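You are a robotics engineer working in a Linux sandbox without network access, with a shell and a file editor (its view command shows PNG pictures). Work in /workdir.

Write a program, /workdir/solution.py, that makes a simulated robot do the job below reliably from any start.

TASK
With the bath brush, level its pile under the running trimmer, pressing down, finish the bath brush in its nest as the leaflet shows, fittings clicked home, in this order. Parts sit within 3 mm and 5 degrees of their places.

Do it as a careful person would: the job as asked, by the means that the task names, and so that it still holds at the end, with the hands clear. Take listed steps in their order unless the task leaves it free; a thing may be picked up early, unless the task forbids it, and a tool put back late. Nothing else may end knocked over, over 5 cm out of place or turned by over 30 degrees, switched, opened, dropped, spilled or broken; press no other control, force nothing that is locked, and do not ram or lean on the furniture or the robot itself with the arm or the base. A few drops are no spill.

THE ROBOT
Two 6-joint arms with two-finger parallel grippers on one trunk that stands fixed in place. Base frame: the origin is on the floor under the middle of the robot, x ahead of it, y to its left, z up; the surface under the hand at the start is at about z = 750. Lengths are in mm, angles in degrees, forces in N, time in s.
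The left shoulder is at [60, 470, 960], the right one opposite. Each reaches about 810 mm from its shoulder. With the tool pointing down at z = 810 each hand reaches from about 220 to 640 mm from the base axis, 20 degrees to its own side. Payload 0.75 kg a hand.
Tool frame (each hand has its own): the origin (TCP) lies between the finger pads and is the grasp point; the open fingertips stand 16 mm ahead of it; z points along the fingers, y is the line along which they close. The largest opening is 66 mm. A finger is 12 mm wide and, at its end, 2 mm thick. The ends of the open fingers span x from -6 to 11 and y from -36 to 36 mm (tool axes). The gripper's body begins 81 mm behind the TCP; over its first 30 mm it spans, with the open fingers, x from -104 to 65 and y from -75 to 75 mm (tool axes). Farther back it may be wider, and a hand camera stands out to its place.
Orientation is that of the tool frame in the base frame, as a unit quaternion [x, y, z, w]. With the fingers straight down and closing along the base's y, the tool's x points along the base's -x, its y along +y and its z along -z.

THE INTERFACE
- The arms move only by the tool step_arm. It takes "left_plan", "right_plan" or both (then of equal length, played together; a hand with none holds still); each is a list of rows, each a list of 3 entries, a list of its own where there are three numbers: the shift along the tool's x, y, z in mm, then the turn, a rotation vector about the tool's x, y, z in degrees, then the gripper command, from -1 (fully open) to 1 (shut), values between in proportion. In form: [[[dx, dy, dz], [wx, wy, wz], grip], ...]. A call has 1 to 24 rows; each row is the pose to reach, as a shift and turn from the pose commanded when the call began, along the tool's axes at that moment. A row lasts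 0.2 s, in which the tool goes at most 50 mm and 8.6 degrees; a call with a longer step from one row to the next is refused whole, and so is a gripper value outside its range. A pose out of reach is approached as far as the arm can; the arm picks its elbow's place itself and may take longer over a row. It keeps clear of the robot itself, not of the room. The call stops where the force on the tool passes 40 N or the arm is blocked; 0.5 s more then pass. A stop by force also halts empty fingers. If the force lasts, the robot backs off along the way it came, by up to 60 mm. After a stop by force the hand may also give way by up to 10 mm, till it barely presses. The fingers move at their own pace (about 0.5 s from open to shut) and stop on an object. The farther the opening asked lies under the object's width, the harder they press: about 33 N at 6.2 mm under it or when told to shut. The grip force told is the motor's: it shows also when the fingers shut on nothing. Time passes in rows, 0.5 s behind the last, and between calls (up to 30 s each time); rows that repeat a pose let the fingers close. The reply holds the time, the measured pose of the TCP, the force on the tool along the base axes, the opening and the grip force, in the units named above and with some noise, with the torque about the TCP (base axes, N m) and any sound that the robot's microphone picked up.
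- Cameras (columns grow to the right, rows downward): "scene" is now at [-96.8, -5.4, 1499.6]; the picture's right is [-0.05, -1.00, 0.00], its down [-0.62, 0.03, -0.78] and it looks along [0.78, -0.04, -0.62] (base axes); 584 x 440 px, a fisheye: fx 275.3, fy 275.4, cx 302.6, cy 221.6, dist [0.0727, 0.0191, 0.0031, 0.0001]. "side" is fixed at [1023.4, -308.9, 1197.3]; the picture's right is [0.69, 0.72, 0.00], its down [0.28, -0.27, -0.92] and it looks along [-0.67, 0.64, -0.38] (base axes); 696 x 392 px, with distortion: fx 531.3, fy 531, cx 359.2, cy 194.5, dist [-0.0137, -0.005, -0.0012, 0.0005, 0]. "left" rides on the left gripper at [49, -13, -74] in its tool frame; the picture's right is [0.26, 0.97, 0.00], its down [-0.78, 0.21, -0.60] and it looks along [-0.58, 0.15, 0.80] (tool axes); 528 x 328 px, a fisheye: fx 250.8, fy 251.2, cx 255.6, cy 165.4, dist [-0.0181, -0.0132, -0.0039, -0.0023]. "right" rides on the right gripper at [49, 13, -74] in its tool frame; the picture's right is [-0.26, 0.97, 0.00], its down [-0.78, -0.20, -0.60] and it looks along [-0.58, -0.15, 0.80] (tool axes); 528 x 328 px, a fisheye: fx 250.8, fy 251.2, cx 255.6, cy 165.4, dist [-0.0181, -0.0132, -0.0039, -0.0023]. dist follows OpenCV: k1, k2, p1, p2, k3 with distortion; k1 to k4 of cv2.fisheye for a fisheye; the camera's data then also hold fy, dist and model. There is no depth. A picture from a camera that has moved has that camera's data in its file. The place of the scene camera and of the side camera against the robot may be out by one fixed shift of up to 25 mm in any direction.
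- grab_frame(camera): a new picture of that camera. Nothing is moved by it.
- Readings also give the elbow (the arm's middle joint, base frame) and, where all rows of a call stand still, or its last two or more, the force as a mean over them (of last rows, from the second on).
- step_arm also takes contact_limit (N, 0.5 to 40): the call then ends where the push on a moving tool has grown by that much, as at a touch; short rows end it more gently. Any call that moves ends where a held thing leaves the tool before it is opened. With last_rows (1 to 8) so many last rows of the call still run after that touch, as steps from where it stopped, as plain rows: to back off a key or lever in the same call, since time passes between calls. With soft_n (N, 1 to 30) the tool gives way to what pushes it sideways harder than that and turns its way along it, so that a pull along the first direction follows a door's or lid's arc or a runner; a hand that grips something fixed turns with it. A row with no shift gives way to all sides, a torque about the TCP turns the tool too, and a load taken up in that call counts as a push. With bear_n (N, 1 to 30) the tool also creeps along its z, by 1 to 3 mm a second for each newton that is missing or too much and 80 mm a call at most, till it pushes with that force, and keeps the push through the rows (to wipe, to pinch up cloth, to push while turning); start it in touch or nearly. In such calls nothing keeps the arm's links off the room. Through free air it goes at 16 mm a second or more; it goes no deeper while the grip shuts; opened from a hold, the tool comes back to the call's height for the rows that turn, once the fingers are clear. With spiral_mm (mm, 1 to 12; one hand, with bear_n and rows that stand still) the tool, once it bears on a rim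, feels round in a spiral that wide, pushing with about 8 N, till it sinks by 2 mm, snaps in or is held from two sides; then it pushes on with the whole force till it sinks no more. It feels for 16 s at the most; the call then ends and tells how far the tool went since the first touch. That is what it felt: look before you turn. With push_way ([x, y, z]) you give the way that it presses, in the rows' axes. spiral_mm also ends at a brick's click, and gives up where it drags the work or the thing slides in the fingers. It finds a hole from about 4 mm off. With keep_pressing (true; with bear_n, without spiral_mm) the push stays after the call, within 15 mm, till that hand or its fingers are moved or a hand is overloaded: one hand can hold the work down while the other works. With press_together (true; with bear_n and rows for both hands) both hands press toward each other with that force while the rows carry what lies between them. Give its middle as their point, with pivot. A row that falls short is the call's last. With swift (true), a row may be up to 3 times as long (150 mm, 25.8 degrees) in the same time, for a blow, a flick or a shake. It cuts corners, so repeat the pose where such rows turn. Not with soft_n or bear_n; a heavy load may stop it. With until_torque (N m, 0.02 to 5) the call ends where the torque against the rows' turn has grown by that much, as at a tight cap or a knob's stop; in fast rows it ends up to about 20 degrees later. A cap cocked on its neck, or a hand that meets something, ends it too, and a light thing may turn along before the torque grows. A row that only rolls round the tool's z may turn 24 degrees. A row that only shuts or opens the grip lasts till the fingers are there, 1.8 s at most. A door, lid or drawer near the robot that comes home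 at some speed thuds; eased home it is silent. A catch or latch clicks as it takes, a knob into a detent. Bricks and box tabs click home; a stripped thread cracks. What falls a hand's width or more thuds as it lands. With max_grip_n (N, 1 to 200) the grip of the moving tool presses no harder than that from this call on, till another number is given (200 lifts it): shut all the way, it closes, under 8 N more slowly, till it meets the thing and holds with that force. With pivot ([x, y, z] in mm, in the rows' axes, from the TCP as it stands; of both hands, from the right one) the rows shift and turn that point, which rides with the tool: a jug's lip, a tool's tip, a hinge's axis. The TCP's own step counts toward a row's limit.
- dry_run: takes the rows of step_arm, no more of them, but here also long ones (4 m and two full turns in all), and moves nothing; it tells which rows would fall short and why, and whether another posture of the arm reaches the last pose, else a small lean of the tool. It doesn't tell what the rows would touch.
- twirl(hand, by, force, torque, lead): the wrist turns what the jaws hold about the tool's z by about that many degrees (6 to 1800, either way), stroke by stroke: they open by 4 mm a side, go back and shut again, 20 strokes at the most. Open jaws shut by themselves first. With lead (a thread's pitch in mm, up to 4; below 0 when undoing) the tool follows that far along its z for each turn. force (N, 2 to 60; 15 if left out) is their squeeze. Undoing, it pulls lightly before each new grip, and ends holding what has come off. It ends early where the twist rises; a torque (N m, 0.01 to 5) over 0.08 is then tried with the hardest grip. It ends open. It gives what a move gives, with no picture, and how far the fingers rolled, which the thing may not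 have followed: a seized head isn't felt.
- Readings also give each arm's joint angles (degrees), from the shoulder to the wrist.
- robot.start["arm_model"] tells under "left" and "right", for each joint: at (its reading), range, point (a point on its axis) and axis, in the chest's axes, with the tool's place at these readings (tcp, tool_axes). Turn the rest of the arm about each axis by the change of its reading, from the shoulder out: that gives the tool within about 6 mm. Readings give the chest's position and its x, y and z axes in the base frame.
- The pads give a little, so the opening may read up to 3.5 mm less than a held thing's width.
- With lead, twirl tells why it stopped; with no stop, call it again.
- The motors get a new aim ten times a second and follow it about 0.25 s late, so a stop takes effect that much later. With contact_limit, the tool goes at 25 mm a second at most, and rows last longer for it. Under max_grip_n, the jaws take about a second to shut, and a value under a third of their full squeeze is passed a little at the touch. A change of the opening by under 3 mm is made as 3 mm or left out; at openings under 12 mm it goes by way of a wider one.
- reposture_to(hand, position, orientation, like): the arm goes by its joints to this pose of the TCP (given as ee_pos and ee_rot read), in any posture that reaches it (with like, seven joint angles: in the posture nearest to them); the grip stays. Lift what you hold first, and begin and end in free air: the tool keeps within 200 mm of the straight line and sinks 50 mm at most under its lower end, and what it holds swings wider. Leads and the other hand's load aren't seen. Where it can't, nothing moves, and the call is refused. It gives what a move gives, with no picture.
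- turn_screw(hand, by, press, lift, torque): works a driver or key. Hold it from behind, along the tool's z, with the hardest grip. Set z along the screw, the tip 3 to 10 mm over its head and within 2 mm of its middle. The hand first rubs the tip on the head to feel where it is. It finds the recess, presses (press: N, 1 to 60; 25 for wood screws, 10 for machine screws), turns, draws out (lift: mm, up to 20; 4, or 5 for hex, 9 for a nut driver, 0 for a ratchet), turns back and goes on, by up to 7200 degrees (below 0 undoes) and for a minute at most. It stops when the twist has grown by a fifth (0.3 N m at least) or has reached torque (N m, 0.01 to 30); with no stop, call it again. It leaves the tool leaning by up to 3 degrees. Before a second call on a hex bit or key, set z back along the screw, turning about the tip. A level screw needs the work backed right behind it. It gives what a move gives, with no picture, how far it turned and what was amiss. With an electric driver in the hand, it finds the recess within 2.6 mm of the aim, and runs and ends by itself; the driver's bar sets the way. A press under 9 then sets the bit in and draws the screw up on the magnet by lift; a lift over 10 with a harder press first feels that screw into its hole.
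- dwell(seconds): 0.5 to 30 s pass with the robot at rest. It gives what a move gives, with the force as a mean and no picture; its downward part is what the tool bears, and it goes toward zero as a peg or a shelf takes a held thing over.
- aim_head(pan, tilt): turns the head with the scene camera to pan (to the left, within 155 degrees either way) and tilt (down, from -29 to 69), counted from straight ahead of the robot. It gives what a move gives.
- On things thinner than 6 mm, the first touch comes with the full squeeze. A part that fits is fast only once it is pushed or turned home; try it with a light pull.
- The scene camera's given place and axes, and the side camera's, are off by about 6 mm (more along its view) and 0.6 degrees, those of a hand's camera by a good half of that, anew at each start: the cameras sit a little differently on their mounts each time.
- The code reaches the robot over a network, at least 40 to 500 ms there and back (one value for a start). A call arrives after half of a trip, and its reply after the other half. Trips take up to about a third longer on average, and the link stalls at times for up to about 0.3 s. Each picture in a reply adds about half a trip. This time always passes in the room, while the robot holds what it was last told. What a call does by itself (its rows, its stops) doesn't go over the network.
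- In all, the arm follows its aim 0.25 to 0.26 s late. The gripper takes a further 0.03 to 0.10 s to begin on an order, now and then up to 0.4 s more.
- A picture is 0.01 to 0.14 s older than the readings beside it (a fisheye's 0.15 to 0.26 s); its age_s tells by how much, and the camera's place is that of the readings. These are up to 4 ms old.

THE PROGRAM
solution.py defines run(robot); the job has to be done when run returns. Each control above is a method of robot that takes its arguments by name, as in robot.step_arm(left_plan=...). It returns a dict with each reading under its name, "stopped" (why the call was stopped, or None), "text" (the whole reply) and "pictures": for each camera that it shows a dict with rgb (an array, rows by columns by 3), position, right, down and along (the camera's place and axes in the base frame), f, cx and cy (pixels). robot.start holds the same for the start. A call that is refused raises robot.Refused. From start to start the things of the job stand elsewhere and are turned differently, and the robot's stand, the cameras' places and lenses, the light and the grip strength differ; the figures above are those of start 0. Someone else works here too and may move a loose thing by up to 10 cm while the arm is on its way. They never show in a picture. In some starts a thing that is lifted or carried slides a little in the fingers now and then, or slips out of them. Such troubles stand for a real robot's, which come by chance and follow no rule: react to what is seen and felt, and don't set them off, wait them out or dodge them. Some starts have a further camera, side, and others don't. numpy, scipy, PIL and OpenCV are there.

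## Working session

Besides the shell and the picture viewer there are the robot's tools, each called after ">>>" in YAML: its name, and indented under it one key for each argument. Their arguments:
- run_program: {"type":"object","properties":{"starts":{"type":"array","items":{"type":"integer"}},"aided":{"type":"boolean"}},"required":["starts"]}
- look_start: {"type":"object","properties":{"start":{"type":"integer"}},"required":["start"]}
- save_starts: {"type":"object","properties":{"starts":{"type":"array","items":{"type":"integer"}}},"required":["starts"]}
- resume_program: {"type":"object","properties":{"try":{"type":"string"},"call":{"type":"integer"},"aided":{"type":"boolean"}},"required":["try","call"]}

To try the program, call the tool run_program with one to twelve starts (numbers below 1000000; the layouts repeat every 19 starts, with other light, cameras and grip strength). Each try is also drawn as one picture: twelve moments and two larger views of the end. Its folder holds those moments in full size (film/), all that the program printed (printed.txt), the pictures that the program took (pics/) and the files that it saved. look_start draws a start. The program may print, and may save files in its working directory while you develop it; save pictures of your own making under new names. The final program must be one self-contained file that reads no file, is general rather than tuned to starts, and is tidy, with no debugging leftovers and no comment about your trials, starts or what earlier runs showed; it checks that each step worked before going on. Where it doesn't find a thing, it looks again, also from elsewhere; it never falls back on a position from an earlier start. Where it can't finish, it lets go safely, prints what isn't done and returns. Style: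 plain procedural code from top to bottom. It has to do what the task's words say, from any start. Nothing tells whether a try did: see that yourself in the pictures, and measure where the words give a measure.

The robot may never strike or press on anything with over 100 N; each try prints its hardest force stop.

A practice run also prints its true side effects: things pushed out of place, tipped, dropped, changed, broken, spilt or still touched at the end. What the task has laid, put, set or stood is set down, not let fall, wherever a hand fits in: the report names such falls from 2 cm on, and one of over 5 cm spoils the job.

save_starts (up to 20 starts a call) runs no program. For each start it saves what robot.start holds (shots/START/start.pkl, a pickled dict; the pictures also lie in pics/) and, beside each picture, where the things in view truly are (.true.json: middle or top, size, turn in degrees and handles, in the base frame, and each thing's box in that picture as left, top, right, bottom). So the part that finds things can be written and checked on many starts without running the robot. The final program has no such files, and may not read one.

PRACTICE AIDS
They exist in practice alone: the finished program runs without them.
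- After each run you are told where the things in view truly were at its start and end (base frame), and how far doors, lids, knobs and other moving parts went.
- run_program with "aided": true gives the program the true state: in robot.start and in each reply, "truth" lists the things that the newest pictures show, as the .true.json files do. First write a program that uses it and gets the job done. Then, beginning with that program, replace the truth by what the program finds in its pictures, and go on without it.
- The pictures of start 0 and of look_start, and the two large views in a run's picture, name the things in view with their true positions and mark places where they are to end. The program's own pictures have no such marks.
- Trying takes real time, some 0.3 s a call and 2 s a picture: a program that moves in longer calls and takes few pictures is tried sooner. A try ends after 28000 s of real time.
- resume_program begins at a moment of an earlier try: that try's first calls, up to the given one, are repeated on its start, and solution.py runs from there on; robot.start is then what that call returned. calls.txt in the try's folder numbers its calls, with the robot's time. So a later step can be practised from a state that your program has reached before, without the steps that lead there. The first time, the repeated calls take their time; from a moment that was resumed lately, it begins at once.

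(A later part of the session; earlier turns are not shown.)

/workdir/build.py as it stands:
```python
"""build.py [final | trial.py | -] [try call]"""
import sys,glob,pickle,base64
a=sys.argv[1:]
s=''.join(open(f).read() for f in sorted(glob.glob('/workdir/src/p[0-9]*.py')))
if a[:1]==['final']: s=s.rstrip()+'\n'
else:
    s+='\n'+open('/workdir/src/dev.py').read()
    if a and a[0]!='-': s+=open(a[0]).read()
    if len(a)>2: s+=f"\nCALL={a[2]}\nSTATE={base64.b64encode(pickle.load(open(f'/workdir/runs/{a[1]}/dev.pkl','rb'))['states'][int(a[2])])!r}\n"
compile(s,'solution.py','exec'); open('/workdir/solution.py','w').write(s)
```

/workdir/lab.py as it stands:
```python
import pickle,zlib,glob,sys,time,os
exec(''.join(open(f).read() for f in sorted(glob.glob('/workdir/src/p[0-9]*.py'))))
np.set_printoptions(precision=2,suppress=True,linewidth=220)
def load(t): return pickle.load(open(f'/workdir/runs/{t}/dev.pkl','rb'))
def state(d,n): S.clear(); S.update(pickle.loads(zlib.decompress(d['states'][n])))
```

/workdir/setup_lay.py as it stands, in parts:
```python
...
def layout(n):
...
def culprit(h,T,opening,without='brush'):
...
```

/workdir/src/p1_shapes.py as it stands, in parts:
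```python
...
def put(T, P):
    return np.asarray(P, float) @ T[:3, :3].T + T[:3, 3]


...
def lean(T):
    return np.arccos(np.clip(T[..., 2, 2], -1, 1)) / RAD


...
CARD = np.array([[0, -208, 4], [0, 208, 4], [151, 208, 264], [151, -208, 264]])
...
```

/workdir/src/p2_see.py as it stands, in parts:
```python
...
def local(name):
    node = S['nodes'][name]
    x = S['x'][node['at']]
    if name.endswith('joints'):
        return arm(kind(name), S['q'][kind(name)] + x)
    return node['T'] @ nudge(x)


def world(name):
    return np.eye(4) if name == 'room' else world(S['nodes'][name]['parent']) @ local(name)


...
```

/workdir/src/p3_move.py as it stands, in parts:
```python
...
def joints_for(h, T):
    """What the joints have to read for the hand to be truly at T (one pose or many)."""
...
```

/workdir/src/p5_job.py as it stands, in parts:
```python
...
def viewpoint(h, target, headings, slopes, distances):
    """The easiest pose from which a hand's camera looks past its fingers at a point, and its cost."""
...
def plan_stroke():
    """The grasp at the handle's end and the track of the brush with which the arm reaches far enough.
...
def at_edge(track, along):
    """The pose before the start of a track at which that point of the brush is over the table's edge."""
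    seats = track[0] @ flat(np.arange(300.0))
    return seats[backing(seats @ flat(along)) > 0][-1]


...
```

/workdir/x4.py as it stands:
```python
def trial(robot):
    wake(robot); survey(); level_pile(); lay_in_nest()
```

```bash
cd /workdir && export OPENBLAS_NUM_THREADS=1; python fake.py "RAISED" 0 | cut -c1-150 | tail -9; cat > /tmp/o.py <<'E'
exec(open('setup_lay.py').read())
for n in (0,9,5,11):
    layout(n)
    for d in (280,340,400,460):
        c,T=viewpoint('right', put(world('trimmer'), (-70, 0, 20)), range(50, 91, 10), (8, 14), (d,)); print(n,d,round(c),joints_for('right',T).round(),put(inv(world('trimmer'))@T@local('right camera'),(0,0,0)).round())
layout(5); G,tr=plan_stroke(); print(180-lean(G),put(world('leaflet'),CARD))
for s in [at_edge(tr,85),*tr]: print(culprit('left',world('trimmer')@s@G,34))
E
python /tmp/o.py | cut -c1-170
```

```text
                           ~~~~~~~~~~^^
  File "solution.py", line 1090, in level_pile
    travel('right', viewpoint('right', put(world('trimmer'), (-70, 0, 20)), range(50, 91, 10), (8, 14), (240, 280, 320))[1])
    ~~~~~~^^^^^^^^^^^^^^^^^^^^^^^^^^^^^^^^^^^^^^^^^^^^^^^^^^^^^^^^^^^^^^^^^^^^^^^^^^^^^^^^^^^^^^^^^^^^^^^^^^^^^^^^^^^^^^^^^^
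  File "solution.py", line 781, in travel
    raise Trouble(f'the {h} arm cannot reach')
Trouble: the right arm cannot reach

cpu 1.7 clock 63 least room []
0 280 751 [  38.   69.   27.   -3.  -17. -161.] [-254. -207.   59.]
0 340 185 [  39.   67.   27.   15.  -12. -166.] [-294. -251.   67.]
0 400 89 [  38.   48.   62.    6.  -27. -156.] [-334. -296.   76.]
0 460 97 [ 34.  33.  60.   8.  24. -57.] [-373. -340.   84.]
9 280 62 [ 38.  48.  47.   1.   7. -95.] [-216. -236.   59.]
9 340 71 [ 40.  34.  60.  -4.  22. -44.] [-294. -251.   67.]
9 400 83 [ 39.  21.  80.  -1.  15. -47.] [-334. -296.   76.]
9 460 94 [ 37.  12.  82.  -0.  29. -50.] [-367. -333.  131.]
5 280 66 [  25.   49.   59.  -16.  -22. -121.] [-254. -207.   59.]
5 340 76 [ 24.  35.  57.  13.  23. -96.] [-289. -246.  102.]
5 400 89 [  20.   26.   94.  -18.  -29. -106.] [-334. -296.   76.]
5 460 102 [  16.   17.  107.  -24.  -34. -102.] [-373. -340.   84.]
11 280 438 [  36.   68.   27.    5.  -12. -155.] [-254. -207.   59.]
11 340 76 [  35.   56.   48.   -0.  -22. -150.] [-294. -251.   67.]
11 400 83 [ 34.  38.  54.  -1.  20. -63.] [-334. -296.   76.]
11 460 95 [ 32.  28.  60.   0.  31. -66.] [-367. -333.  131.]
78.0 [[ 327.67  251.18  754.  ]
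 [ 282.46  664.71  754.  ]
 [ 432.56  681.12 1014.  ]
 [ 477.77  267.59 1014.  ]]
(array([ 29.,  31.,  85.,   0., -15.,  -0.]), 0.0, [(-6, 'leaflet', 0, 'forearm'), (40, 'trimmer', 6, (47, -14, -97)), (92, 'trimmer', 0, (-2, -18, -3))])
(array([29., 44., 63.,  0., -4., -0.]), 0.0, [(-2, 'leaflet', 0, 'forearm'), (28, 'trimmer', 6, (47, -14, -97)), (31, 'trimmer', 0, (-2, -18, -3))])
(array([28., 49., 52.,  0.,  0., -0.]), 0.0, [(2, 'leaflet', 0, 'forearm'), (14, 'trimmer', 0, (-2, -18, -3)), (27, 'trimmer', 3, (-8, 23, -25))])
(array([27., 57., 38., -0.,  7., -0.]), 0.0, [(2, 'leaflet', 0, 'forearm'), (6, 'trimmer', 0, (4, -20, -13)), (20, 'trimmer', 3, (-11, 26, -39))])
(array([27., 62., 27.,  0., 13., -0.]), 1.3, [(-6, 'leaflet', 0, 'forearm'), (6, 'trimmer', 0, (5, -24, -25)), (9, 'trimmer', 3, (-15, 30, -56))])
(array([26., 62., 27.,  0., 13., -0.]), 8.5, [(-5, 'leaflet', 0, 'forearm'), (5, 'trimmer', 0, (4, -20, -13)), (9, 'trimmer', 3, (-17, 32, -70))])
(array([25., 62., 27., -0., 13.,  0.]), 13.7, [(-9, 'leaflet', 0, 'forearm'), (4, 'trimmer', 3, (-17, 32, -70)), (5, 'trimmer', 0, (2, -18, -3))])
```

```bash
cd /workdir && sed -i 's/(8, 14), (240, 280, 320))/(8, 14), range(260, 461, 40))/' src/p5_job.py && python build.py x4.py && OPENBLAS_NUM_THREADS=1 python fake.py RAISED 0 9 2 | cut -c1-100
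```

```text
== layout 0
cpu 3.3 clock 176 least room [(33, 7), (34, 7), (35, 7), (36, 7), (37, 7), (38, 7), (39, 7), (40, 7)
== layout 9
cpu 3.5 clock 184 least room [(47, 11)]
== layout 2
cpu 3.3 clock 177 least room [(34, 9), (36, 0), (37, 0), (38, 0), (40, 9)]
```

>>> run_program:
  starts: [0,5,9,2]
  aided: true

```text
start 0: the program ran to its end; ended at 33 s after 26 calls; force stops 0; side effects: none; picture: runs/020_start0/film.png
truly, at the start (base frame, mm): bath brush middle [465.0, 252.0, 789.0], turned -89.0 degrees; work board middle [414.0, 163.0, 762.0], turned -89.0 degrees; wooden grip middle [362.0, 18.0, 771.0], turned -89.0 degrees; brass rivet middle [431.0, 69.0, 780.0], turned -89.0 degrees; brass rivet middle [432.0, 19.0, 780.0], turned -89.0 degrees; brass rivet middle [432.0, -31.0, 780.0], turned -89.0 degrees; red thumb pad middle [486.0, 70.0, 776.0], turned -89.0 degrees; steel eyelet middle [487.0, 20.0, 777.0], turned -89.0 degrees; white hanging loop middle [487.0, -31.0, 784.0], turned -89.0 degrees; rough brush middle [646.0, 331.0, 911.0], turned 60.0 degrees; fibre wad middle [583.0, 38.0, 754.0]; rough brush middle [644.0, 330.0, 865.0], turned 10.0 degrees; fibre wad middle [593.0, 87.0, 754.0]; matted fibre clump middle [631.0, 11.0, 757.0], turned -90.0 degrees; rough brush middle [642.0, 329.0, 819.0], turned -40.0 degrees; fibre wad middle [643.0, -36.0, 756.0]
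truly, at the end (base frame, mm): bath brush middle [465.0, 252.0, 789.0], turned -89.0 degrees; work board middle [414.0, 163.0, 762.0], turned -89.0 degrees; wooden grip middle [362.0, 18.0, 771.0], turned -89.0 degrees; brass rivet middle [431.0, 69.0, 780.0], turned -89.0 degrees; brass rivet middle [432.0, 19.0, 780.0], turned -89.0 degrees; brass rivet middle [432.0, -31.0, 780.0], turned -89.0 degrees; red thumb pad middle [486.0, 70.0, 776.0], turned -89.0 degrees; steel eyelet middle [487.0, 20.0, 777.0], turned -89.0 degrees; white hanging loop middle [487.0, -31.0, 784.0], turned -89.0 degrees; fibre wad middle [583.0, 38.0, 754.0]; fibre wad middle [593.0, 87.0, 754.0]; matted fibre clump middle [630.0, 67.0, 761.0], turned -90.0 degrees; rough brush middle [598.0, 205.0, 773.0], turned 0.0 degrees; matted fibre clump middle [631.0, 11.0, 757.0], turned -90.0 degrees; fibre wad middle [631.0, 128.0, 755.0]; matted fibre clump middle [651.0, 59.0, 763.0], turned -90.0 degrees

start 5: the program ran to its end; ended at 162 s after 95 calls; force stops 1, the hardest at 45 N; side effects: none; picture: runs/020_start5/film.png
truly, at the start (base frame, mm): bath brush middle [447.0, 31.0, 789.0], turned -89.0 degrees; work board middle [397.0, -58.0, 762.0], turned -89.0 degrees; wooden grip middle [345.0, -204.0, 771.0], turned -89.0 degrees; brass rivet middle [414.0, -153.0, 780.0], turned -89.0 degrees; brass rivet middle [415.0, -203.0, 780.0], turned -89.0 degrees; brass rivet middle [416.0, -253.0, 780.0], turned -89.0 degrees; red thumb pad middle [469.0, -151.0, 776.0], turned -89.0 degrees; steel eyelet middle [470.0, -201.0, 777.0], turned -89.0 degrees; white hanging loop middle [471.0, -252.0, 784.0], turned -89.0 degrees; rough brush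 middle [646.0, 131.0, 911.0], turned 60.0 degrees; rough brush middle [644.0, 130.0, 865.0], turned 10.0 degrees; rough brush middle [642.0, 129.0, 819.0], turned -40.0 degrees; rough brush middle [602.0, 8.0, 773.0], turned 2.0 degrees; rough brush middle [639.0, 128.0, 773.0], turned -90.0 degrees; trimmed brush middle [637.0, 316.0, 869.0], turned 21.0 degrees; fibre wad middle [593.0, -113.0, 754.0]
truly, at the end (base frame, mm): bath brush middle [515.0, 229.0, 770.0], turned 164.0 degrees; work board middle [397.0, -58.0, 762.0], turned -89.0 degrees; wooden grip middle [345.0, -204.0, 771.0], turned -89.0 degrees; brass rivet middle [414.0, -153.0, 780.0], turned -89.0 degrees; brass rivet middle [415.0, -203.0, 780.0], turned -89.0 degrees; brass rivet middle [416.0, -253.0, 780.0], turned -89.0 degrees; red thumb pad middle [469.0, -151.0, 776.0], turned -89.0 degrees; steel eyelet middle [470.0, -201.0, 777.0], turned -89.0 degrees; white hanging loop middle [471.0, -252.0, 784.0], turned -89.0 degrees; clamp screw middle [772.0, 163.0, 1052.0], turned to 180.0 degrees (shut 0.0, open 180.0); rough brush middle [646.0, 131.0, 911.0], turned 60.0 degrees; rough brush middle [644.0, 130.0, 865.0], turned 10.0 degrees; dark fibre wad middle [920.0, -69.0, 1000.0]; sanding drum middle [935.0, 6.0, 1044.0], turned to 488832.0 degrees (shut 0.0, open 360.0); rough brush middle [642.0, 129.0, 819.0], turned -40.0 degrees; trimmed brush middle [639.0, 324.0, 869.0], turned 18.0 degrees
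truly, parts that move: clamp screw turns from 0 (shut) to 180 (open) degrees: 180 at the start, 180 to 180 on the way, 180 at the end; trimmer head slides from -6 (shut) to 10 (open) mm: -0 at the start, -0 to -0 on the way, -0 at the end; sanding drum turns from 0 (shut) to 360 (open) degrees: 375043 at the start, 375043 to 488832 on the way, 488832 at the end

start 9: the program ran to its end; ended at 218 s after 125 calls; force stops 0; side effects: none; picture: runs/020_start9/film.png
truly, at the start (base frame, mm): bath brush middle [371.0, 226.0, 789.0], turned -91.0 degrees; work board middle [318.0, 139.0, 762.0], turned -91.0 degrees; wooden grip middle [261.0, -5.0, 771.0], turned -91.0 degrees; brass rivet middle [332.0, 44.0, 780.0], turned -91.0 degrees; brass rivet middle [331.0, -6.0, 780.0], turned -91.0 degrees; brass rivet middle [330.0, -56.0, 780.0], turned -91.0 degrees; red thumb pad middle [387.0, 43.0, 776.0], turned -91.0 degrees; steel eyelet middle [386.0, -7.0, 777.0], turned -91.0 degrees; white hanging loop middle [385.0, -57.0, 784.0], turned -91.0 degrees; rough brush middle [546.0, 281.0, 911.0], turned 60.0 degrees; rough brush middle [544.0, 280.0, 865.0], turned 10.0 degrees; rough brush middle [542.0, 279.0, 819.0], turned -40.0 degrees; fibre wad middle [483.0, -12.0, 754.0]; matted fibre clump middle [531.0, -39.0, 757.0], turned -90.0 degrees; fibre wad middle [493.0, 37.0, 754.0]; fibre wad middle [543.0, -86.0, 756.0]
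truly, at the end (base frame, mm): bath brush middle [264.0, 229.0, 789.0], turned -91.0 degrees; work board middle [318.0, 139.0, 762.0], turned -91.0 degrees; wooden grip middle [261.0, -5.0, 771.0], turned -91.0 degrees; brass rivet middle [332.0, 44.0, 780.0], turned -91.0 degrees; brass rivet middle [331.0, -6.0, 780.0], turned -91.0 degrees; brass rivet middle [330.0, -56.0, 780.0], turned -91.0 degrees; red thumb pad middle [387.0, 43.0, 776.0], turned -91.0 degrees; steel eyelet middle [386.0, -7.0, 777.0], turned -91.0 degrees; white hanging loop middle [385.0, -57.0, 784.0], turned -91.0 degrees; rough brush middle [499.0, 155.0, 773.0], turned -1.0 degrees; rough brush middle [542.0, 279.0, 819.0], turned -40.0 degrees; rough brush middle [539.0, 278.0, 773.0], turned -90.0 degrees; rough brush middle [544.0, 280.0, 865.0], turned 10.0 degrees; rough brush middle [546.0, 281.0, 911.0], turned 60.0 degrees; fibre wad middle [493.0, 37.0, 754.0]; fibre wad middle [531.0, 78.0, 755.0]
truly, parts that move: clamp screw turns from 0 (shut) to 180 (open) degrees: 180 at the start, 180 to 180 on the way, 180 at the end; sanding drum turns from 0 (shut) to 360 (open) degrees: 260016 at the start, 260016 to 517344 on the way, 517344 at the end; trimmer head slides from -6 (shut) to 10 (open) mm: -0 at the start, -0 to -0 on the way, -0 at the end

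start 2: the program ran to its end; ended at 175 s after 104 calls; force stops 3, the hardest at 40 N; side effects: none; picture: runs/020_start2/film.png
truly, at the start (base frame, mm): bath brush middle [417.0, 127.0, 789.0], turned -91.0 degrees; work board middle [363.0, 40.0, 762.0], turned -91.0 degrees; wooden grip middle [304.0, -104.0, 771.0], turned -91.0 degrees; brass rivet middle [375.0, -55.0, 780.0], turned -91.0 degrees; brass rivet middle [374.0, -105.0, 780.0], turned -91.0 degrees; brass rivet middle [373.0, -155.0, 780.0], turned -91.0 degrees; red thumb pad middle [430.0, -57.0, 776.0], turned -91.0 degrees; steel eyelet middle [429.0, -106.0, 777.0], turned -91.0 degrees; white hanging loop middle [428.0, -157.0, 784.0], turned -91.0 degrees; rough brush middle [596.0, 181.0, 911.0], turned 60.0 degrees; rough brush middle [594.0, 180.0, 865.0], turned 10.0 degrees; rough brush middle [592.0, 179.0, 819.0], turned -40.0 degrees; rough brush middle [575.0, 57.0, 773.0], turned 8.0 degrees; rough brush middle [589.0, 178.0, 773.0], turned -90.0 degrees; fibre wad middle [543.0, -63.0, 754.0]; fibre wad middle [581.0, -22.0, 755.0]
truly, at the end (base frame, mm): bath brush middle [656.0, 133.0, 1013.0], turned 150.0 degrees; work board middle [363.0, 40.0, 762.0], turned -91.0 degrees; wooden grip middle [304.0, -104.0, 771.0], turned -91.0 degrees; brass rivet middle [375.0, -55.0, 780.0], turned -91.0 degrees; brass rivet middle [374.0, -105.0, 780.0], turned -91.0 degrees; brass rivet middle [373.0, -155.0, 780.0], turned -91.0 degrees; red thumb pad middle [430.0, -57.0, 776.0], turned -91.0 degrees; steel eyelet middle [429.0, -106.0, 777.0], turned -91.0 degrees; white hanging loop middle [428.0, -157.0, 784.0], turned -91.0 degrees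; rough brush middle [596.0, 181.0, 911.0], turned 60.0 degrees; clamp screw middle [722.0, 213.0, 1052.0], turned to 179.4 degrees (shut 0.0, open 180.0); rough brush middle [594.0, 180.0, 865.0], turned 10.0 degrees; rough brush middle [592.0, 179.0, 819.0], turned -40.0 degrees; dark fibre wad middle [845.0, 135.0, 1000.0]; rough brush middle [589.0, 178.0, 773.0], turned -90.0 degrees; rough brush middle [575.0, 57.0, 773.0], turned 8.0 degrees
truly, parts that move: clamp screw turns from 0 (shut) to 180 (open) degrees: 180 at the start, 179.4 to 180 on the way, 179.4 at the end; trimmer head slides from -6 (shut) to 10 (open) mm: -0 at the start, -0 to -0 on the way, -0 at the end; sanding drum turns from 0 (shut) to 360 (open) degrees: 363523 at the start, 363523 to 483533 on the way, 483533 at the end
```

```bash
cd /workdir; tail -n +12 runs/020_start0/printed.txt | grep -v "drive.*push" | cut -c1-175
```

```text
[24 27s] > plan_stroke 182.0 74 [-14.  -14.  -14.  -11.5  -6.1   0. ] 162.0
[24 27s] > turning_place [-110.   45.   36.] 125.0 [ 52.  19. 136.   2.  -8.   1.]
[24 27s] > choose brush left tilt 0 [ 52.  43.  79.   3.  59. -35.] [52. 34. 95.  3. 51.  1.]
[25 33s] drive l [364  78 819] miss [-1.3  0.4  2.8] F [-7  7  1] w 56.0 q [ 52  38  78   3  65 -35]
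[26 33s] look l l-1.00 l+0.69 bd0.39 bh0.03 
[26 33s] > take RAISED Lost('the brush is not where it was')
Traceback (most recent call last):
  File "solution.py", line 1264, in run
    (globals().get('trial') or _run)(robot)
    ~~~~~~~~~~~~~~~~~~~~~~~~~~~~~~~~^^^^^^^
  File "solution.py", line 1269, in trial
    wake(robot); survey(); level_pile(); lay_in_nest()
                           ~~~~~~~~~~^^
  File "solution.py", line 1087, in level_pile
    G, track = to_trimmer()
               ~~~~~~~~~~^^
  File "solution.py", line 1074, in to_trimmer
    take(h, 'brush', G)
    ~~~~^^^^^^^^^^^^^^^
  File "solution.py", line 1230, in g
    try: r = f(*a, **k)
             ~^^^^^^^^^
  File "solution.py", line 938, in take
    spot(h, name, S['nodes'][name]['parent'])
    ~~~~^^^^^^^^^^^^^^^^^^^^^^^^^^^^^^^^^^^^^
  File "solution.py", line 922, in spot
    raise Lost(f'the {name} is not where it was')
<run_path>.Lost: the brush is not where it was

                                                                                                                                                                               
```

```bash
cd /workdir && grep seek runs/020_start0/printed.txt | cut -c1-120; tail -n +9 runs/020_start5/printed.txt | grep -v "drive.*push\|plan_stroke\|drive r" | sed 's/   */ /g' | cut -c1-165 | head -90
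```

```text
[22 27s] seek board 0.56 [403.2 182.5 766.    0.    0.   90.7]
[22 27s] seek trimmer 0.78 [914.2 223.9 992.4   0.2  -0.    2.2]
[22 27s] seek leaflet 0.58 [313.5 671.7 750.    0.    0.   -0.6]
[22 27s] seek board 0.74 [401.5 -68.8 766. 0. 0. -88.9]
[22 27s] seek trimmer 0.69 [945. -1.7 986.8 -0.3 -0.1 1.3]
[22 27s] seek leaflet 0.73 [307.9 449.1 750. 0. 0. 6. ]
[24 27s] > turning_place [ 20. 72. -134.] 145.0 [ 61. 37. 110. 39. -21. -27.]
[24 27s] > choose brush right tilt 16 [ 48. 64. 39. 10. 67. 133.] [ 57. 60. 46. -18. 78. -75.]
[26 34s] look r r-1.00 r+1.00 bd0.86 bh1.00 gp0.90 r10.88 pd0.90 
[28 36s] look r r-1.00 r+1.00 bd0.87 bh0.97 
[31 40s] jaws (0,) {} 33.7 30.3 moved [-0.2 -0.1 0.1]
[32 40s] look r r-0.75 r+0.80 bd0.85 bh0.93 held [77.4 -0.1 4.1 0.7 16. -0.2]
[32 40s] > take right brush in hand [77.4 -0.1 4.1 0.7 16. -0.2] w 33.7 TRUE [447 31 789] yaw -89.0 tilt 0 est-true [ 7.4 -1.6 0. ]
[37 56s] look r r-0.12 r+0.78 bd0.87 bh0.91 held [77.4 -0. 4.2 0.8 15.8 -0.2]
[37 56s] > carry brush in hand [77.4 -0. 4.2 0.8 15.8 -0.2] TRUE [416 -24 802] yaw 138.0 tilt 1 est-true [ 6. -2.3 0.5]
[39 59s] jaws (50,) {} 49.7 0.1 moved [-0.2 -0.5 -0.8]
[41 61s] look r r+1.00 bd0.93 bh0.97 
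[41 61s] > set_down [ 185.4 126.9 0. 0. 0. -134.1] TRUE [413 -25 789] yaw 137.0 tilt 0 est-true [ 6.7 -1.6 -0. ]
[43 69s] drive l [376 18 822] miss [-0. 2.4 -0.6] F [0 1 2] w 56.0 q [ 60 30 111 42 -16 -32]
[44 69s] look l l-0.81 l+0.19 bd0.72 tr0.54 bh0.92 gp0.76 r10.63 r20.84 r30.48 
[45 71s] drive l [370 19 778] miss [ 0.3 0.3 -0.1] F [ 2 -1 4] w 56.0 q [ 62 35 112 37 -22 -25]
[46 71s] look l l-0.94 l+0.64 bd0.66 tr0.60 bh0.80 gp0.75 pd0.68 
[47 73s] drive l [369 19 773] miss [-0.7 -0.1 0.1] F [-1 3 4] w 56.0 q [ 62 36 112 36 -23 -25]
[48 74s] jaws (0,) {} 33.8 30.4 moved [-0.1 -0.2 0. ]
[49 74s] look l l-1.00 l+0.06 bd0.60 tr0.82 bh0.70 gp0.43 held [143.8 -0.3 7.5 76.7 -0.7 162.6]
[49 74s] > take left brush in hand [143.8 -0.3 7.5 76.7 -0.7 162.6] w 33.8 TRUE [413 -25 789] yaw 137.0 tilt 0 est-true [ 5.6 -1.6 0.2]
[50 77s] drive l [372 19 795] miss [-0. 1.3 -2.8] F [ 3 -7 -10] w 33.8 q [ 62 33 113 37 -20 -27]
[52 84s] drive l [ 621 166 1037] miss [ 2.5 0.5 -5.3] F [10 -5 -1] w 33.7 q [30 24 74 0 31 -2]
[53 84s] look l l-0.50 l+0.06 tr0.53 bh0.13 held [143.8 -0. 7. 77. -0.5 162.5]
[53 84s] > carry brush in hand [143.8 -0. 7. 77. -0.5 162.5] TRUE [ 678 126 1036] yaw 150.0 tilt 11 est-true [ 0.8 5.6 12.6]
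[54 86s] drive l [ 617 165 1004] miss [ 1.2 -2.9 6.1] F [11 -6 1] w 33.8 q [30 23 81 -1 22 -2]
[55 86s] look l l-0.88 l+0.50 tr0.40 bh0.21 held [143.8 -0.1 7.4 76.5 0.3 162.4]
[56 88s] drive l [616 167 999] miss [-0.2 -1.5 3.2] F [ 2 -2 4] w 33.8 q [30 23 81 -2 22 -1]
[56 88s] > aim brush [-194.7 92.7 8.7 -0.8 0.2 149.8] TRUE [ 673 130 1015] yaw 150.0 tilt 1 est-true [0.9 5.3 0.8]
[57 93s] drive l [ 703 125 1000] miss [1.9 2.5 3. ] F [-7 4 -2] w 33.7 q [30 49 37 -2 42 -1]
[58 93s] look l l-0.75 l+0.25 tr0.42 bh0.46 held [144.1 -0.1 6.4 77.1 0.9 161.8]
[59 94s] drive l [702 122 996] miss [ 1.6 -0.6 2. ] F [14 -9 1] w 33.7 q [30 48 39 -2 40 -1]
[59 94s] > aim brush [-108.4 45.9 6. -0.9 0.5 150.2] TRUE [ 761 86 1013] yaw 151.0 tilt 0 est-true [-0. 4.8 0.9]
[61 97s] jaws (50,) {} 49.7 0.0 moved [-1.6 0.6 -2.6]
[62 99s] drive l [ 699 123 1018] miss [-1. 0.6 0.8] F [-16 9 -4] w 49.7 q [30 48 33 -1 46 -2]
[63 99s] look l l-0.94 l+0.99 tr0.43 bh0.70 
[63 99s] > set_down [-108.7 44.1 0.1 0.3 -0. 149.7] TRUE [ 760 85 1013] yaw 150.0 tilt 0 est-true [ 1.5 4.4 -3.6]
[64 102s] drive l [ 662 144 1022] miss [-1.2 -0.2 -0.7] F [ 0 -1 3] w 55.6 q [ 29 29 84 -8 -12 5]
[65 102s] look l l-1.00 l+0.43 tr0.37 bh0.63 
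[66 104s] drive l [ 662 145 1001] miss [-0.1 -0.1 -0.8] F [-1 -2 4] w 55.6 q [ 29 31 86 -8 -15 5]
[67 104s] look l l-1.00 l+0.56 tr0.47 bh0.64 
[68 106s] drive l [663 145 998] miss [0.2 0.1 0.7] F [1 0 4] w 55.6 q [ 29 31 86 -7 -16 4]
[69 107s] jaws (0,) {} 33.5 30.2 moved [-0.1 -0.2 0.1]
[70 107s] look l l-0.58 l+0.75 tr0.46 bh0.68 held [ 188.6 -0.4 12.4 -113.2 0.2 -139.5]
[70 107s] > take left brush in hand [ 188.6 -0.4 12.4 -113.2 0.2 -139.5] w 33.5 TRUE [ 760 86 1013] yaw 150.0 tilt 0 est-true [ 1.6 4.9 -3.1]
[72 112s] look r l+0.12 r-0.71 r+0.80 tr0.53 bh0.68 
[73 118s] > slide [-55. 14.] [-57.5 9.5 8. -1.5 -0.8 149.6] [-11 8 0] TRUE [ 812 51 1015] yaw 150.0 tilt 1 est-true [-1.2 5. 1.8]
[74 120s] > slide [-55. 14.] [-52.8 17.9 3. -0.6 -0.8 150.4] [-7 6 1] TRUE [ 816 58 1014] yaw 151.0 tilt 0 est-true [-0.9 5.6 -1.5]
[75 123s] > slide [-30. 14.] [-30.3 15. 0.4 -0.3 -1. 151. ] [-12 9 3] TRUE [ 837 53 1013] yaw 151.0 tilt 0 est-true [ 0.3 7.2 -2.5]
[76 127s] > slide [-5. 14.] [ -3.1 20. -3.8 0.5 -1.5 151.9] [-14 8 2] TRUE [ 856 54 1013] yaw 148.0 tilt 0 est-true [ 8.1 10.6 -5.7]
[77 130s] > slide [12. 19.] [ 12.4 22.5 -6.8 0.9 -1.5 152. ] [-17 8 2] TRUE [ 864 63 1013] yaw 149.0 tilt 0 est-true [15.6 4.2 -8.2]
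[78 130s] TEXT the left forearm leant on something, up to 4 N | stopped in row 5 (left hand): the force on the tool passed its limit at 45 N (the readings are from a
[78 132s] > slide [26. 29.8] [ 19.6 31.8 -8. 0.6 -1.8 152.7] [16 -8 1] TRUE [ 863 75 1013] yaw 150.0 tilt 0 est-true [23.1 0.7 -9.5]
[79 132s] TEXT the left forearm leant on something, up to 4 N
[79 134s] > slide [38. 42.] [ 33.4 64.7 -7.7 1.3 -1.3 155. ] [-4 0 -5] TRUE [ 868 108 1015] yaw 151.0 tilt 1 est-true [ 30.1 -1.7 -10.8]
[80 136s] > slide [38. 42.] [ 14.7 24.1 1.6 0.6 -0.6 152.4] [-21 10 -2] TRUE [ 842 77 1018] yaw 149.0 tilt 3 est-true [39.6 -8.3 -5.2]
[81 136s] look r l-0.38 l+0.05 r-0.90 r+0.98 tr0.47 bh0.23 
[82 136s] look l l-0.85 l+0.35 tr0.34 bh0.09 held [ 188.6 -1. 13.6 -112.8 0.6 -139.8]
[83 138s] > slide [26. 29.8] [ 31.3 54.3 -3. 0. -1.9 154.6] [ 22 -10 -2] TRUE [ 855 104 1015] yaw 151.0 tilt 1 est-true [40.4 -7.5 -7.1]
[84 140s] > slide [12. 19.] [ -5.2 -7.6 -3.9 0.5 -1. 150.6] [ 20 -12 -2] TRUE [ 823 50 1015] yaw 147.0 tilt 1 est-true [ 39.7 -11.1 -7.7]
[85 144s] > slide [-5. 14.] [ 1.1 31. -4.2 0.5 -1.1 152.5] [20 -9 -1] TRUE [ 828 85 1015] yaw 149.0 tilt 1 est-true [39.1 -9.7 -8.2]
[86 147s] > slide [-30. 14.] [-39.2 0.5 9.5 -1.2 -0.3 150.2] [17 -8 -2] TRUE [ 791 61 1020] yaw 149.0 tilt 4 est-true [ 37.4 -13.9 -1.4]
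[87 150s] > slide [-55. 14.] [-56.2 13.6 22.1 -2.9 0.3 150.3] [13 -9 -1] TRUE [ 775 75 1025] yaw 150.0 tilt 6 est-true [ 35.5 -14.9 4.2]
[88 152s] > slide [-55. 14.] [-54.8 14.6 25. -3.2 -0. 150.1] [-3 3 -2] TRUE [ 777 76 1027] yaw 150.0 tilt 7 est-true [ 34.8 -14.7 4.9]
[89 158s] > slide [-110.4 46. ] [-111.2 45.4 32.2 -4.1 0. 149.9] [ 9 -6 -2] TRUE [ 720 107 1029] yaw 151.0 tilt 8 est-true [ 34.7 -15.8 8.5]
[90 158s] look r l-0.38 r-0.83 r+0.99 tr0.48 bh0.09 
[91 158s] look l l-0.42 l+0.43 r-0.50 r+0.25 tr0.44 bh0.08 held [ 188.6 -0.9 12.7 -113.1 0.6 -139.5]
[92 158s] TEXT heard: thud
[92 160s] jaws (50,) {} 49.9 0.0 moved [-1.6 0.4 6.9]
[93 161s] drive l [ 656 148 1070] miss [-1.5 2. 17.1] F [ 0 1 -4] w 49.9 q [ 30 25 85 -4 -15 2]
[95 162s] look l l-1.00 l+0.89 r-0.75 r+0.38 tr0.34 
Traceback (most recent call last):
 File "solution.py", line 1264, in run
 (globals().get('trial') or _run)(robot)
 ~~~~~~~~~~~~~~~~~~~~~~~~~~~~~~~~^^^^^^^
 File "solution.py", line 1269, in trial
 wake(robot); survey(); level_pile(); lay_in_nest()
 ~~~~~~~~~~^^
 File "solution.py", line 1103, in level_pile
 let_go('left', 'trimmer', 0)
 ~~~~~~^^^^^^^^^^^^^^^^^^^^^^
 File "solution.py", line 975, in let_go
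 spot(h, name)
 ~~~~^^^^^^^^^
 File "solution.py", line 922, in spot
 raise Lost(f'the {name} is not where it was')
<run_path>.Lost: the brush is not where it was
```

```bash
cd /workdir && wc -l src/*.py && ls runs | tail -8
```

```text
   89 src/dev.py
  206 src/p1_shapes.py
  293 src/p2_see.py
  287 src/p3_move.py
   71 src/p4_start.py
  320 src/p5_job.py
 1266 total
017_start109
017_start4
018_start9
019_start9
020_start0
020_start2
020_start5
020_start9
```

```bash
cd /workdir && cat src/p1_shapes.py
```

```text
"""Level the pile of a bath brush under the trimmer, then finish the brush in its nest.

Wire models of the things are fitted to the edges in the pictures. One Kalman filter holds
their poses together with the errors of the arms and cameras. The arms are moved by their
joints, with sag, friction and the wanted push added to each command.
Lengths are in mm, angles in degrees and forces in N; a pose is a 4 x 4 matrix.
"""
import cv2
import numpy as np
from numpy.linalg import inv, norm
from scipy.spatial import ConvexHull
from scipy.spatial.transform import Rotation as Rot

RAD = np.pi / 180
HANDS = ('left', 'right')
SIDE = {'left': -1.0, 'right': 1.0}
BENCH_Z, BOARD_Z, TRIMMER_Z = 750.0, 766.0, 990.0
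S = {}  # all that is known during a run


class Trouble(Exception):
    """A step cannot be done."""


class Lost(Trouble):
    """A part is not where it should be."""


# ---------------------------------------------------------------- poses

def frame(p=(0, 0, 0), R=np.eye(3)):
    p = np.asarray(p, float)
    T = np.zeros(np.broadcast_shapes(p.shape[:-1], R.shape[:-2]) + (4, 4))
    T[..., :3, :3], T[..., :3, 3], T[..., 3, 3] = R, p, 1
    return T


def turn(axes, *angles):
    angles = np.stack(np.broadcast_arrays(*angles), -1).astype(float)
    R = Rot.from_euler(axes, angles.reshape(-1, len(axes)), degrees=True).as_matrix()
    return frame(R=R.reshape(angles.shape[:-1] + (3, 3)))


def flat(x=0.0, y=0.0, z=0.0, yaw=0.0):
    return frame(np.stack(np.broadcast_arrays(x, y, z), -1)) @ turn('Z', yaw)


def up(dz):
    return flat(z=dz)


def nudge(d):
    return frame(d[:3], Rot.from_rotvec(d[3:] * RAD).as_matrix())


def gap(T):
    return np.r_[T[:3, 3], Rot.from_matrix(T[:3, :3]).as_rotvec() / RAD]


def put(T, P):
    return np.asarray(P, float) @ T[:3, :3].T + T[:3, 3]


def heading(v):
    return np.arctan2(v[1], v[0]) / RAD


def lean(T):
    return np.arccos(np.clip(T[..., 2, 2], -1, 1)) / RAD


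def grid(*values):
    return [a.ravel() for a in np.meshgrid(*values)]


def adjoint(T):
    """Takes a small motion in the axes of T to the axes that T is given in."""
    A = np.zeros((6, 6))
    A[:3, :3] = A[3:, 3:] = T[:3, :3]
    A[:3, 3:] = np.cross(T[:3, 3], T[:3, :3].T).T * RAD
    return A


# ---------------------------------------------------------------- shapes

def ring(r, z, x=0.0, y=0.0, n=32):
    a = np.arange(n) * 2 * np.pi / n
    return np.c_[x + r * np.cos(a), y + r * np.sin(a), np.full(n, float(z))]


def rect(x0, x1, y0, y1, z):
    return np.array([[x0, y0, z], [x1, y0, z], [x1, y1, z], [x0, y1, z]], float)


def solid(tone, *points):
    """A convex body. Its outline is sought in that tone; with no tone it only hides others."""
    v = np.vstack(points).astype(float)
    hull = ConvexHull(v)
    edges, faces = [], []
    for f, (corners, neighbours) in enumerate(zip(hull.simplices, hull.neighbors)):
        for k, g in enumerate(neighbours):
            if g > f and hull.equations[f, :3] @ hull.equations[g, :3] < 0.99999:
                edges.append(np.delete(corners, k))
                faces.append(hull.equations[[f, g]])
    planes = np.unique(hull.equations.round(4), axis=0)
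    return dict(tone=tone, v=v, e=np.array(edges), faces=np.array(faces), planes=planes)


def box(tone, x0, x1, y0, y1, z0, z1):
    return solid(tone, rect(x0, x1, y0, y1, z0), rect(x0, x1, y0, y1, z1))


def post(tone, r, z0, z1, x=0.0, y=0.0, n=32):
    return solid(tone, ring(r, z0, x, y, n), ring(r, z1, x, y, n))


def mark(tone, v, closed=True):
    """A line or the rim of a hole on a face."""
    i = np.arange(len(v) if closed else len(v) - 1)
    return dict(tone=tone, v=v, e=np.c_[i, (i + 1) % len(v)])


def finger(side):
    """A finger, from the middle of its tip's inner edge."""
    tip = [[5.05, 0, 0], [-5.05, 0, 0], [5.05, 1, 0], [-5.05, 1, 0],
           [8.12, 1.62, -15], [8.12, 7.32, -15], [-10.27, 1.39, -15], [-10.27, 5.2, -15]]
    blade = [[8.5, 1.2, -14.6], [8.5, 7.7, -14.6], [-10.7, 1, -14.6], [-10.7, 5.6, -14.6],
             [15.5, 5.5, -50.8], [15.5, 22.4, -50.8], [-28.7, 6.3, -67.8], [-28.7, 20, -67.8]]
    knuckle = [ring(8.6, y, 14.7, -66.8, 12)[:, [0, 2, 1]] for y in (5, 26)]
    knuckle.append([[13.7, 4, -47], [13.7, 20, -47], [-10, 4, -52], [-30.4, 5, -66], [-30.4, 26, -66]])
    mirror = np.array([1, side, 1])
    return [solid('dark', mirror * tip), solid(None, mirror * blade), solid(None, mirror * np.vstack(knuckle)),
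            box(None, -21, 17, 5 * side, 26 * side, -97, -67)]


NEST = flat(-165.1, -54.8)
PINS = put(NEST, [(x, side * y, 0) for x, y in ((-33.8, 33.7), (33.8, 33.7), (165.6, 22.6)) for side in (-1, 1)])
HANDLE_END, HANDLE_TOP = 195.5, 18.0
PAD_X, GRIP_X, RIVET_PITCH, EYELET_X = 64.0, 124.3, 27.5, 181.6
TABLE = np.array([[-231.8, -107, 0], [-245.8, 35.5, 0], [-135.6, 132.2, 0], [146, 133.7, 0], [143, -83, 0]])
CARD = np.array([[0, -208, 4], [0, 208, 4], [151, 208, 264], [151, -208, 264]])

# What the things look like. The origin of a loose part is the middle of its foot (the brush:
# of its head), that of the board lies in its top, that of the trimmer on its table under the drum.
LOOKS = {
    'finger -': finger(-1),
    'finger +': finger(1),
    'board': [box('wood', -229, 229, -109, 109, -16, 0), box('dark', 74.7, 214.5, -4.8, 89.9, 0, 8),
              mark('line', put(NEST, ring(41.7, 0.4, n=64))),
              mark('line', put(NEST, rect(38, 194.6, -16.7, 16.7, 0.4)), closed=False)]
             + [post('grey', 3.6, 0, 7, x, y) for x, y, _ in PINS],
    'brush': [box('blue', 38, 195.1, -16.7, 16.7, 0, HANDLE_TOP), post('blue', 41.6, 0, 18),
              solid(None, ring(38, 16), ring(47, 46)),
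              mark('dark', ring(3.8, HANDLE_TOP, PAD_X)), mark('dark', ring(5.45, HANDLE_TOP, EYELET_X))]
             + [mark('dark', ring(3.0, HANDLE_TOP, GRIP_X + k * RIVET_PITCH)) for k in (-1, 0, 1)],
    'grip': [box('brown', -41.6, 41.6, -12, 12, 0, 11)]
            + [mark('dark', ring(3.25, 11, k * RIVET_PITCH)) for k in (-1, 0, 1)],
    'rivet': [post('brass', 5.7, 22.8, 27.6), post('any', 3.0, 0, 22.8), mark('brass', ring(5.7, 27.6))],
    'pad': [post('red', 9.7, 11.7, 19.5), post('red', 3.5, 0, 11.7)],
    'eyelet': [post('any', 9, 17.3, 22.4), post('any', 5.3, 0, 17.3),
               mark('dark', ring(3.1, 22.4)), mark('grey', ring(9.05, 22.4))],
    'loop': [solid('light', *[ring(8.8 + 2.2 * np.cos(a), 2.2 * np.sin(a), 0, 24.5)[:, [0, 2, 1]]
                              for a in np.linspace(-np.pi / 2, np.pi / 2, 7)]),
             post('light', 5.85, 14, 16), post('light', 3, 0, 14)],
    'trimmer': [solid('any', TABLE, TABLE - (0, 0, 5)),
                solid('dark', *[ring(20, y, 0, 54)[:, [0, 2, 1]] for y in (-66, 66)]),
                box('dark', -34, 25, -84, 84, 76, 104.5), box('light', -65.8, 23, -105, 88, 104.5, 111.7),
                box('any', -131.7, 130, 126.2, 203, 27.8, 85), post('red', 10.6, -185, 146.5, -109.5, 177.3),
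                box('green', -128.8, 130, 145.5, 212.5, 146.5, 167.7), post('green', 36, -186, -6, -28.7, 4),
                post('green', 90, 20.7, 153, -12.4, 318.3), post('dark', 84.6, -120, 20.7, -12.4, 318.3),
                solid('green', *[ring(r, z, 9.3, 177.8) for r, z in ((62, 237), (66, 243), (62, 249))]),
                solid('dark', *[ring(15.3, x, 13.6, 218)[:, [2, 0, 1]] for x in (159, 167)]),
                post(None, 44, -240, -56, -285, 132.5)],
    'leaflet': [solid('light', CARD, CARD + (2, 0, -1))],
}

# What the arms have to keep clear of. The stacks of brushes stand at the trimmer's foot.
BULK = {
    'room': [box(None, -900, 2000, -2000, 2000, 0, BENCH_Z), box(None, -400, 175, -700, 700, 0, 836),
             box(None, -200, -20, -90, 90, 0, 1600)]
            + [post(None, 85, 0, 1000, 60, y, 8) for y in (-470, 470)],
    'board': [box(None, -230, 230, -110, 110, -40, 0), box(None, 75, 215, -5, 90, -20, 8)]
             + [post(None, 4, -20, 7, x, y, 8) for x, y, _ in PINS],
    'leaflet': [solid(None, CARD, CARD * (1.15, 1, 0))],
    'trimmer': [solid(None, TABLE, TABLE - (0, 0, 12)), box(None, -66, 30, -110, 130, 80, 115),
                box(None, -131, 130, 126, 205, 28, 250), box(None, -170, -131, 132, 187, 58, 66),
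                post(None, 13, -240, 28, -105, 176, 8), post(None, 98, -240, 160, -12, 318, 8),
                post(None, 48, -240, -56, -285, 132.5, 8), post(None, 48, -240, -104, -289, 318, 8),
                post(None, 48, -240, -194, -335, 8, 8), box(None, -235, 200, -420, 420, -240, -150)],
    'brush': [post(None, 48, 0, 46, n=8), box(None, 0, 196, -17, 17, 0, HANDLE_TOP)],
    'grip': [box(None, -42, 42, -12, 12, 0, 11)],
    'rivet': [post(None, 6, 0, 28, n=8)],
    'pad': [post(None, 10, 0, 20, n=8)],
    'eyelet': [post(None, 9, 0, 23, n=8)],
    'loop': [box(None, -11, 11, -5, 5, 0, 36)],
}

# Where the parts are first looked for, in the axes of the board.
LAID_OUT = {'brush': (-164.5, 52.4), 'grip': (144.8, -54.8), 'rivet 1': (95, 15), 'rivet 2': (145, 15),
            'rivet 3': (195, 15), 'pad': (95, 70), 'eyelet': (145, 70), 'loop': (195, 70)}


def kind(name):
    return name[-8:] if 'finger' in name else name.split()[0]
```

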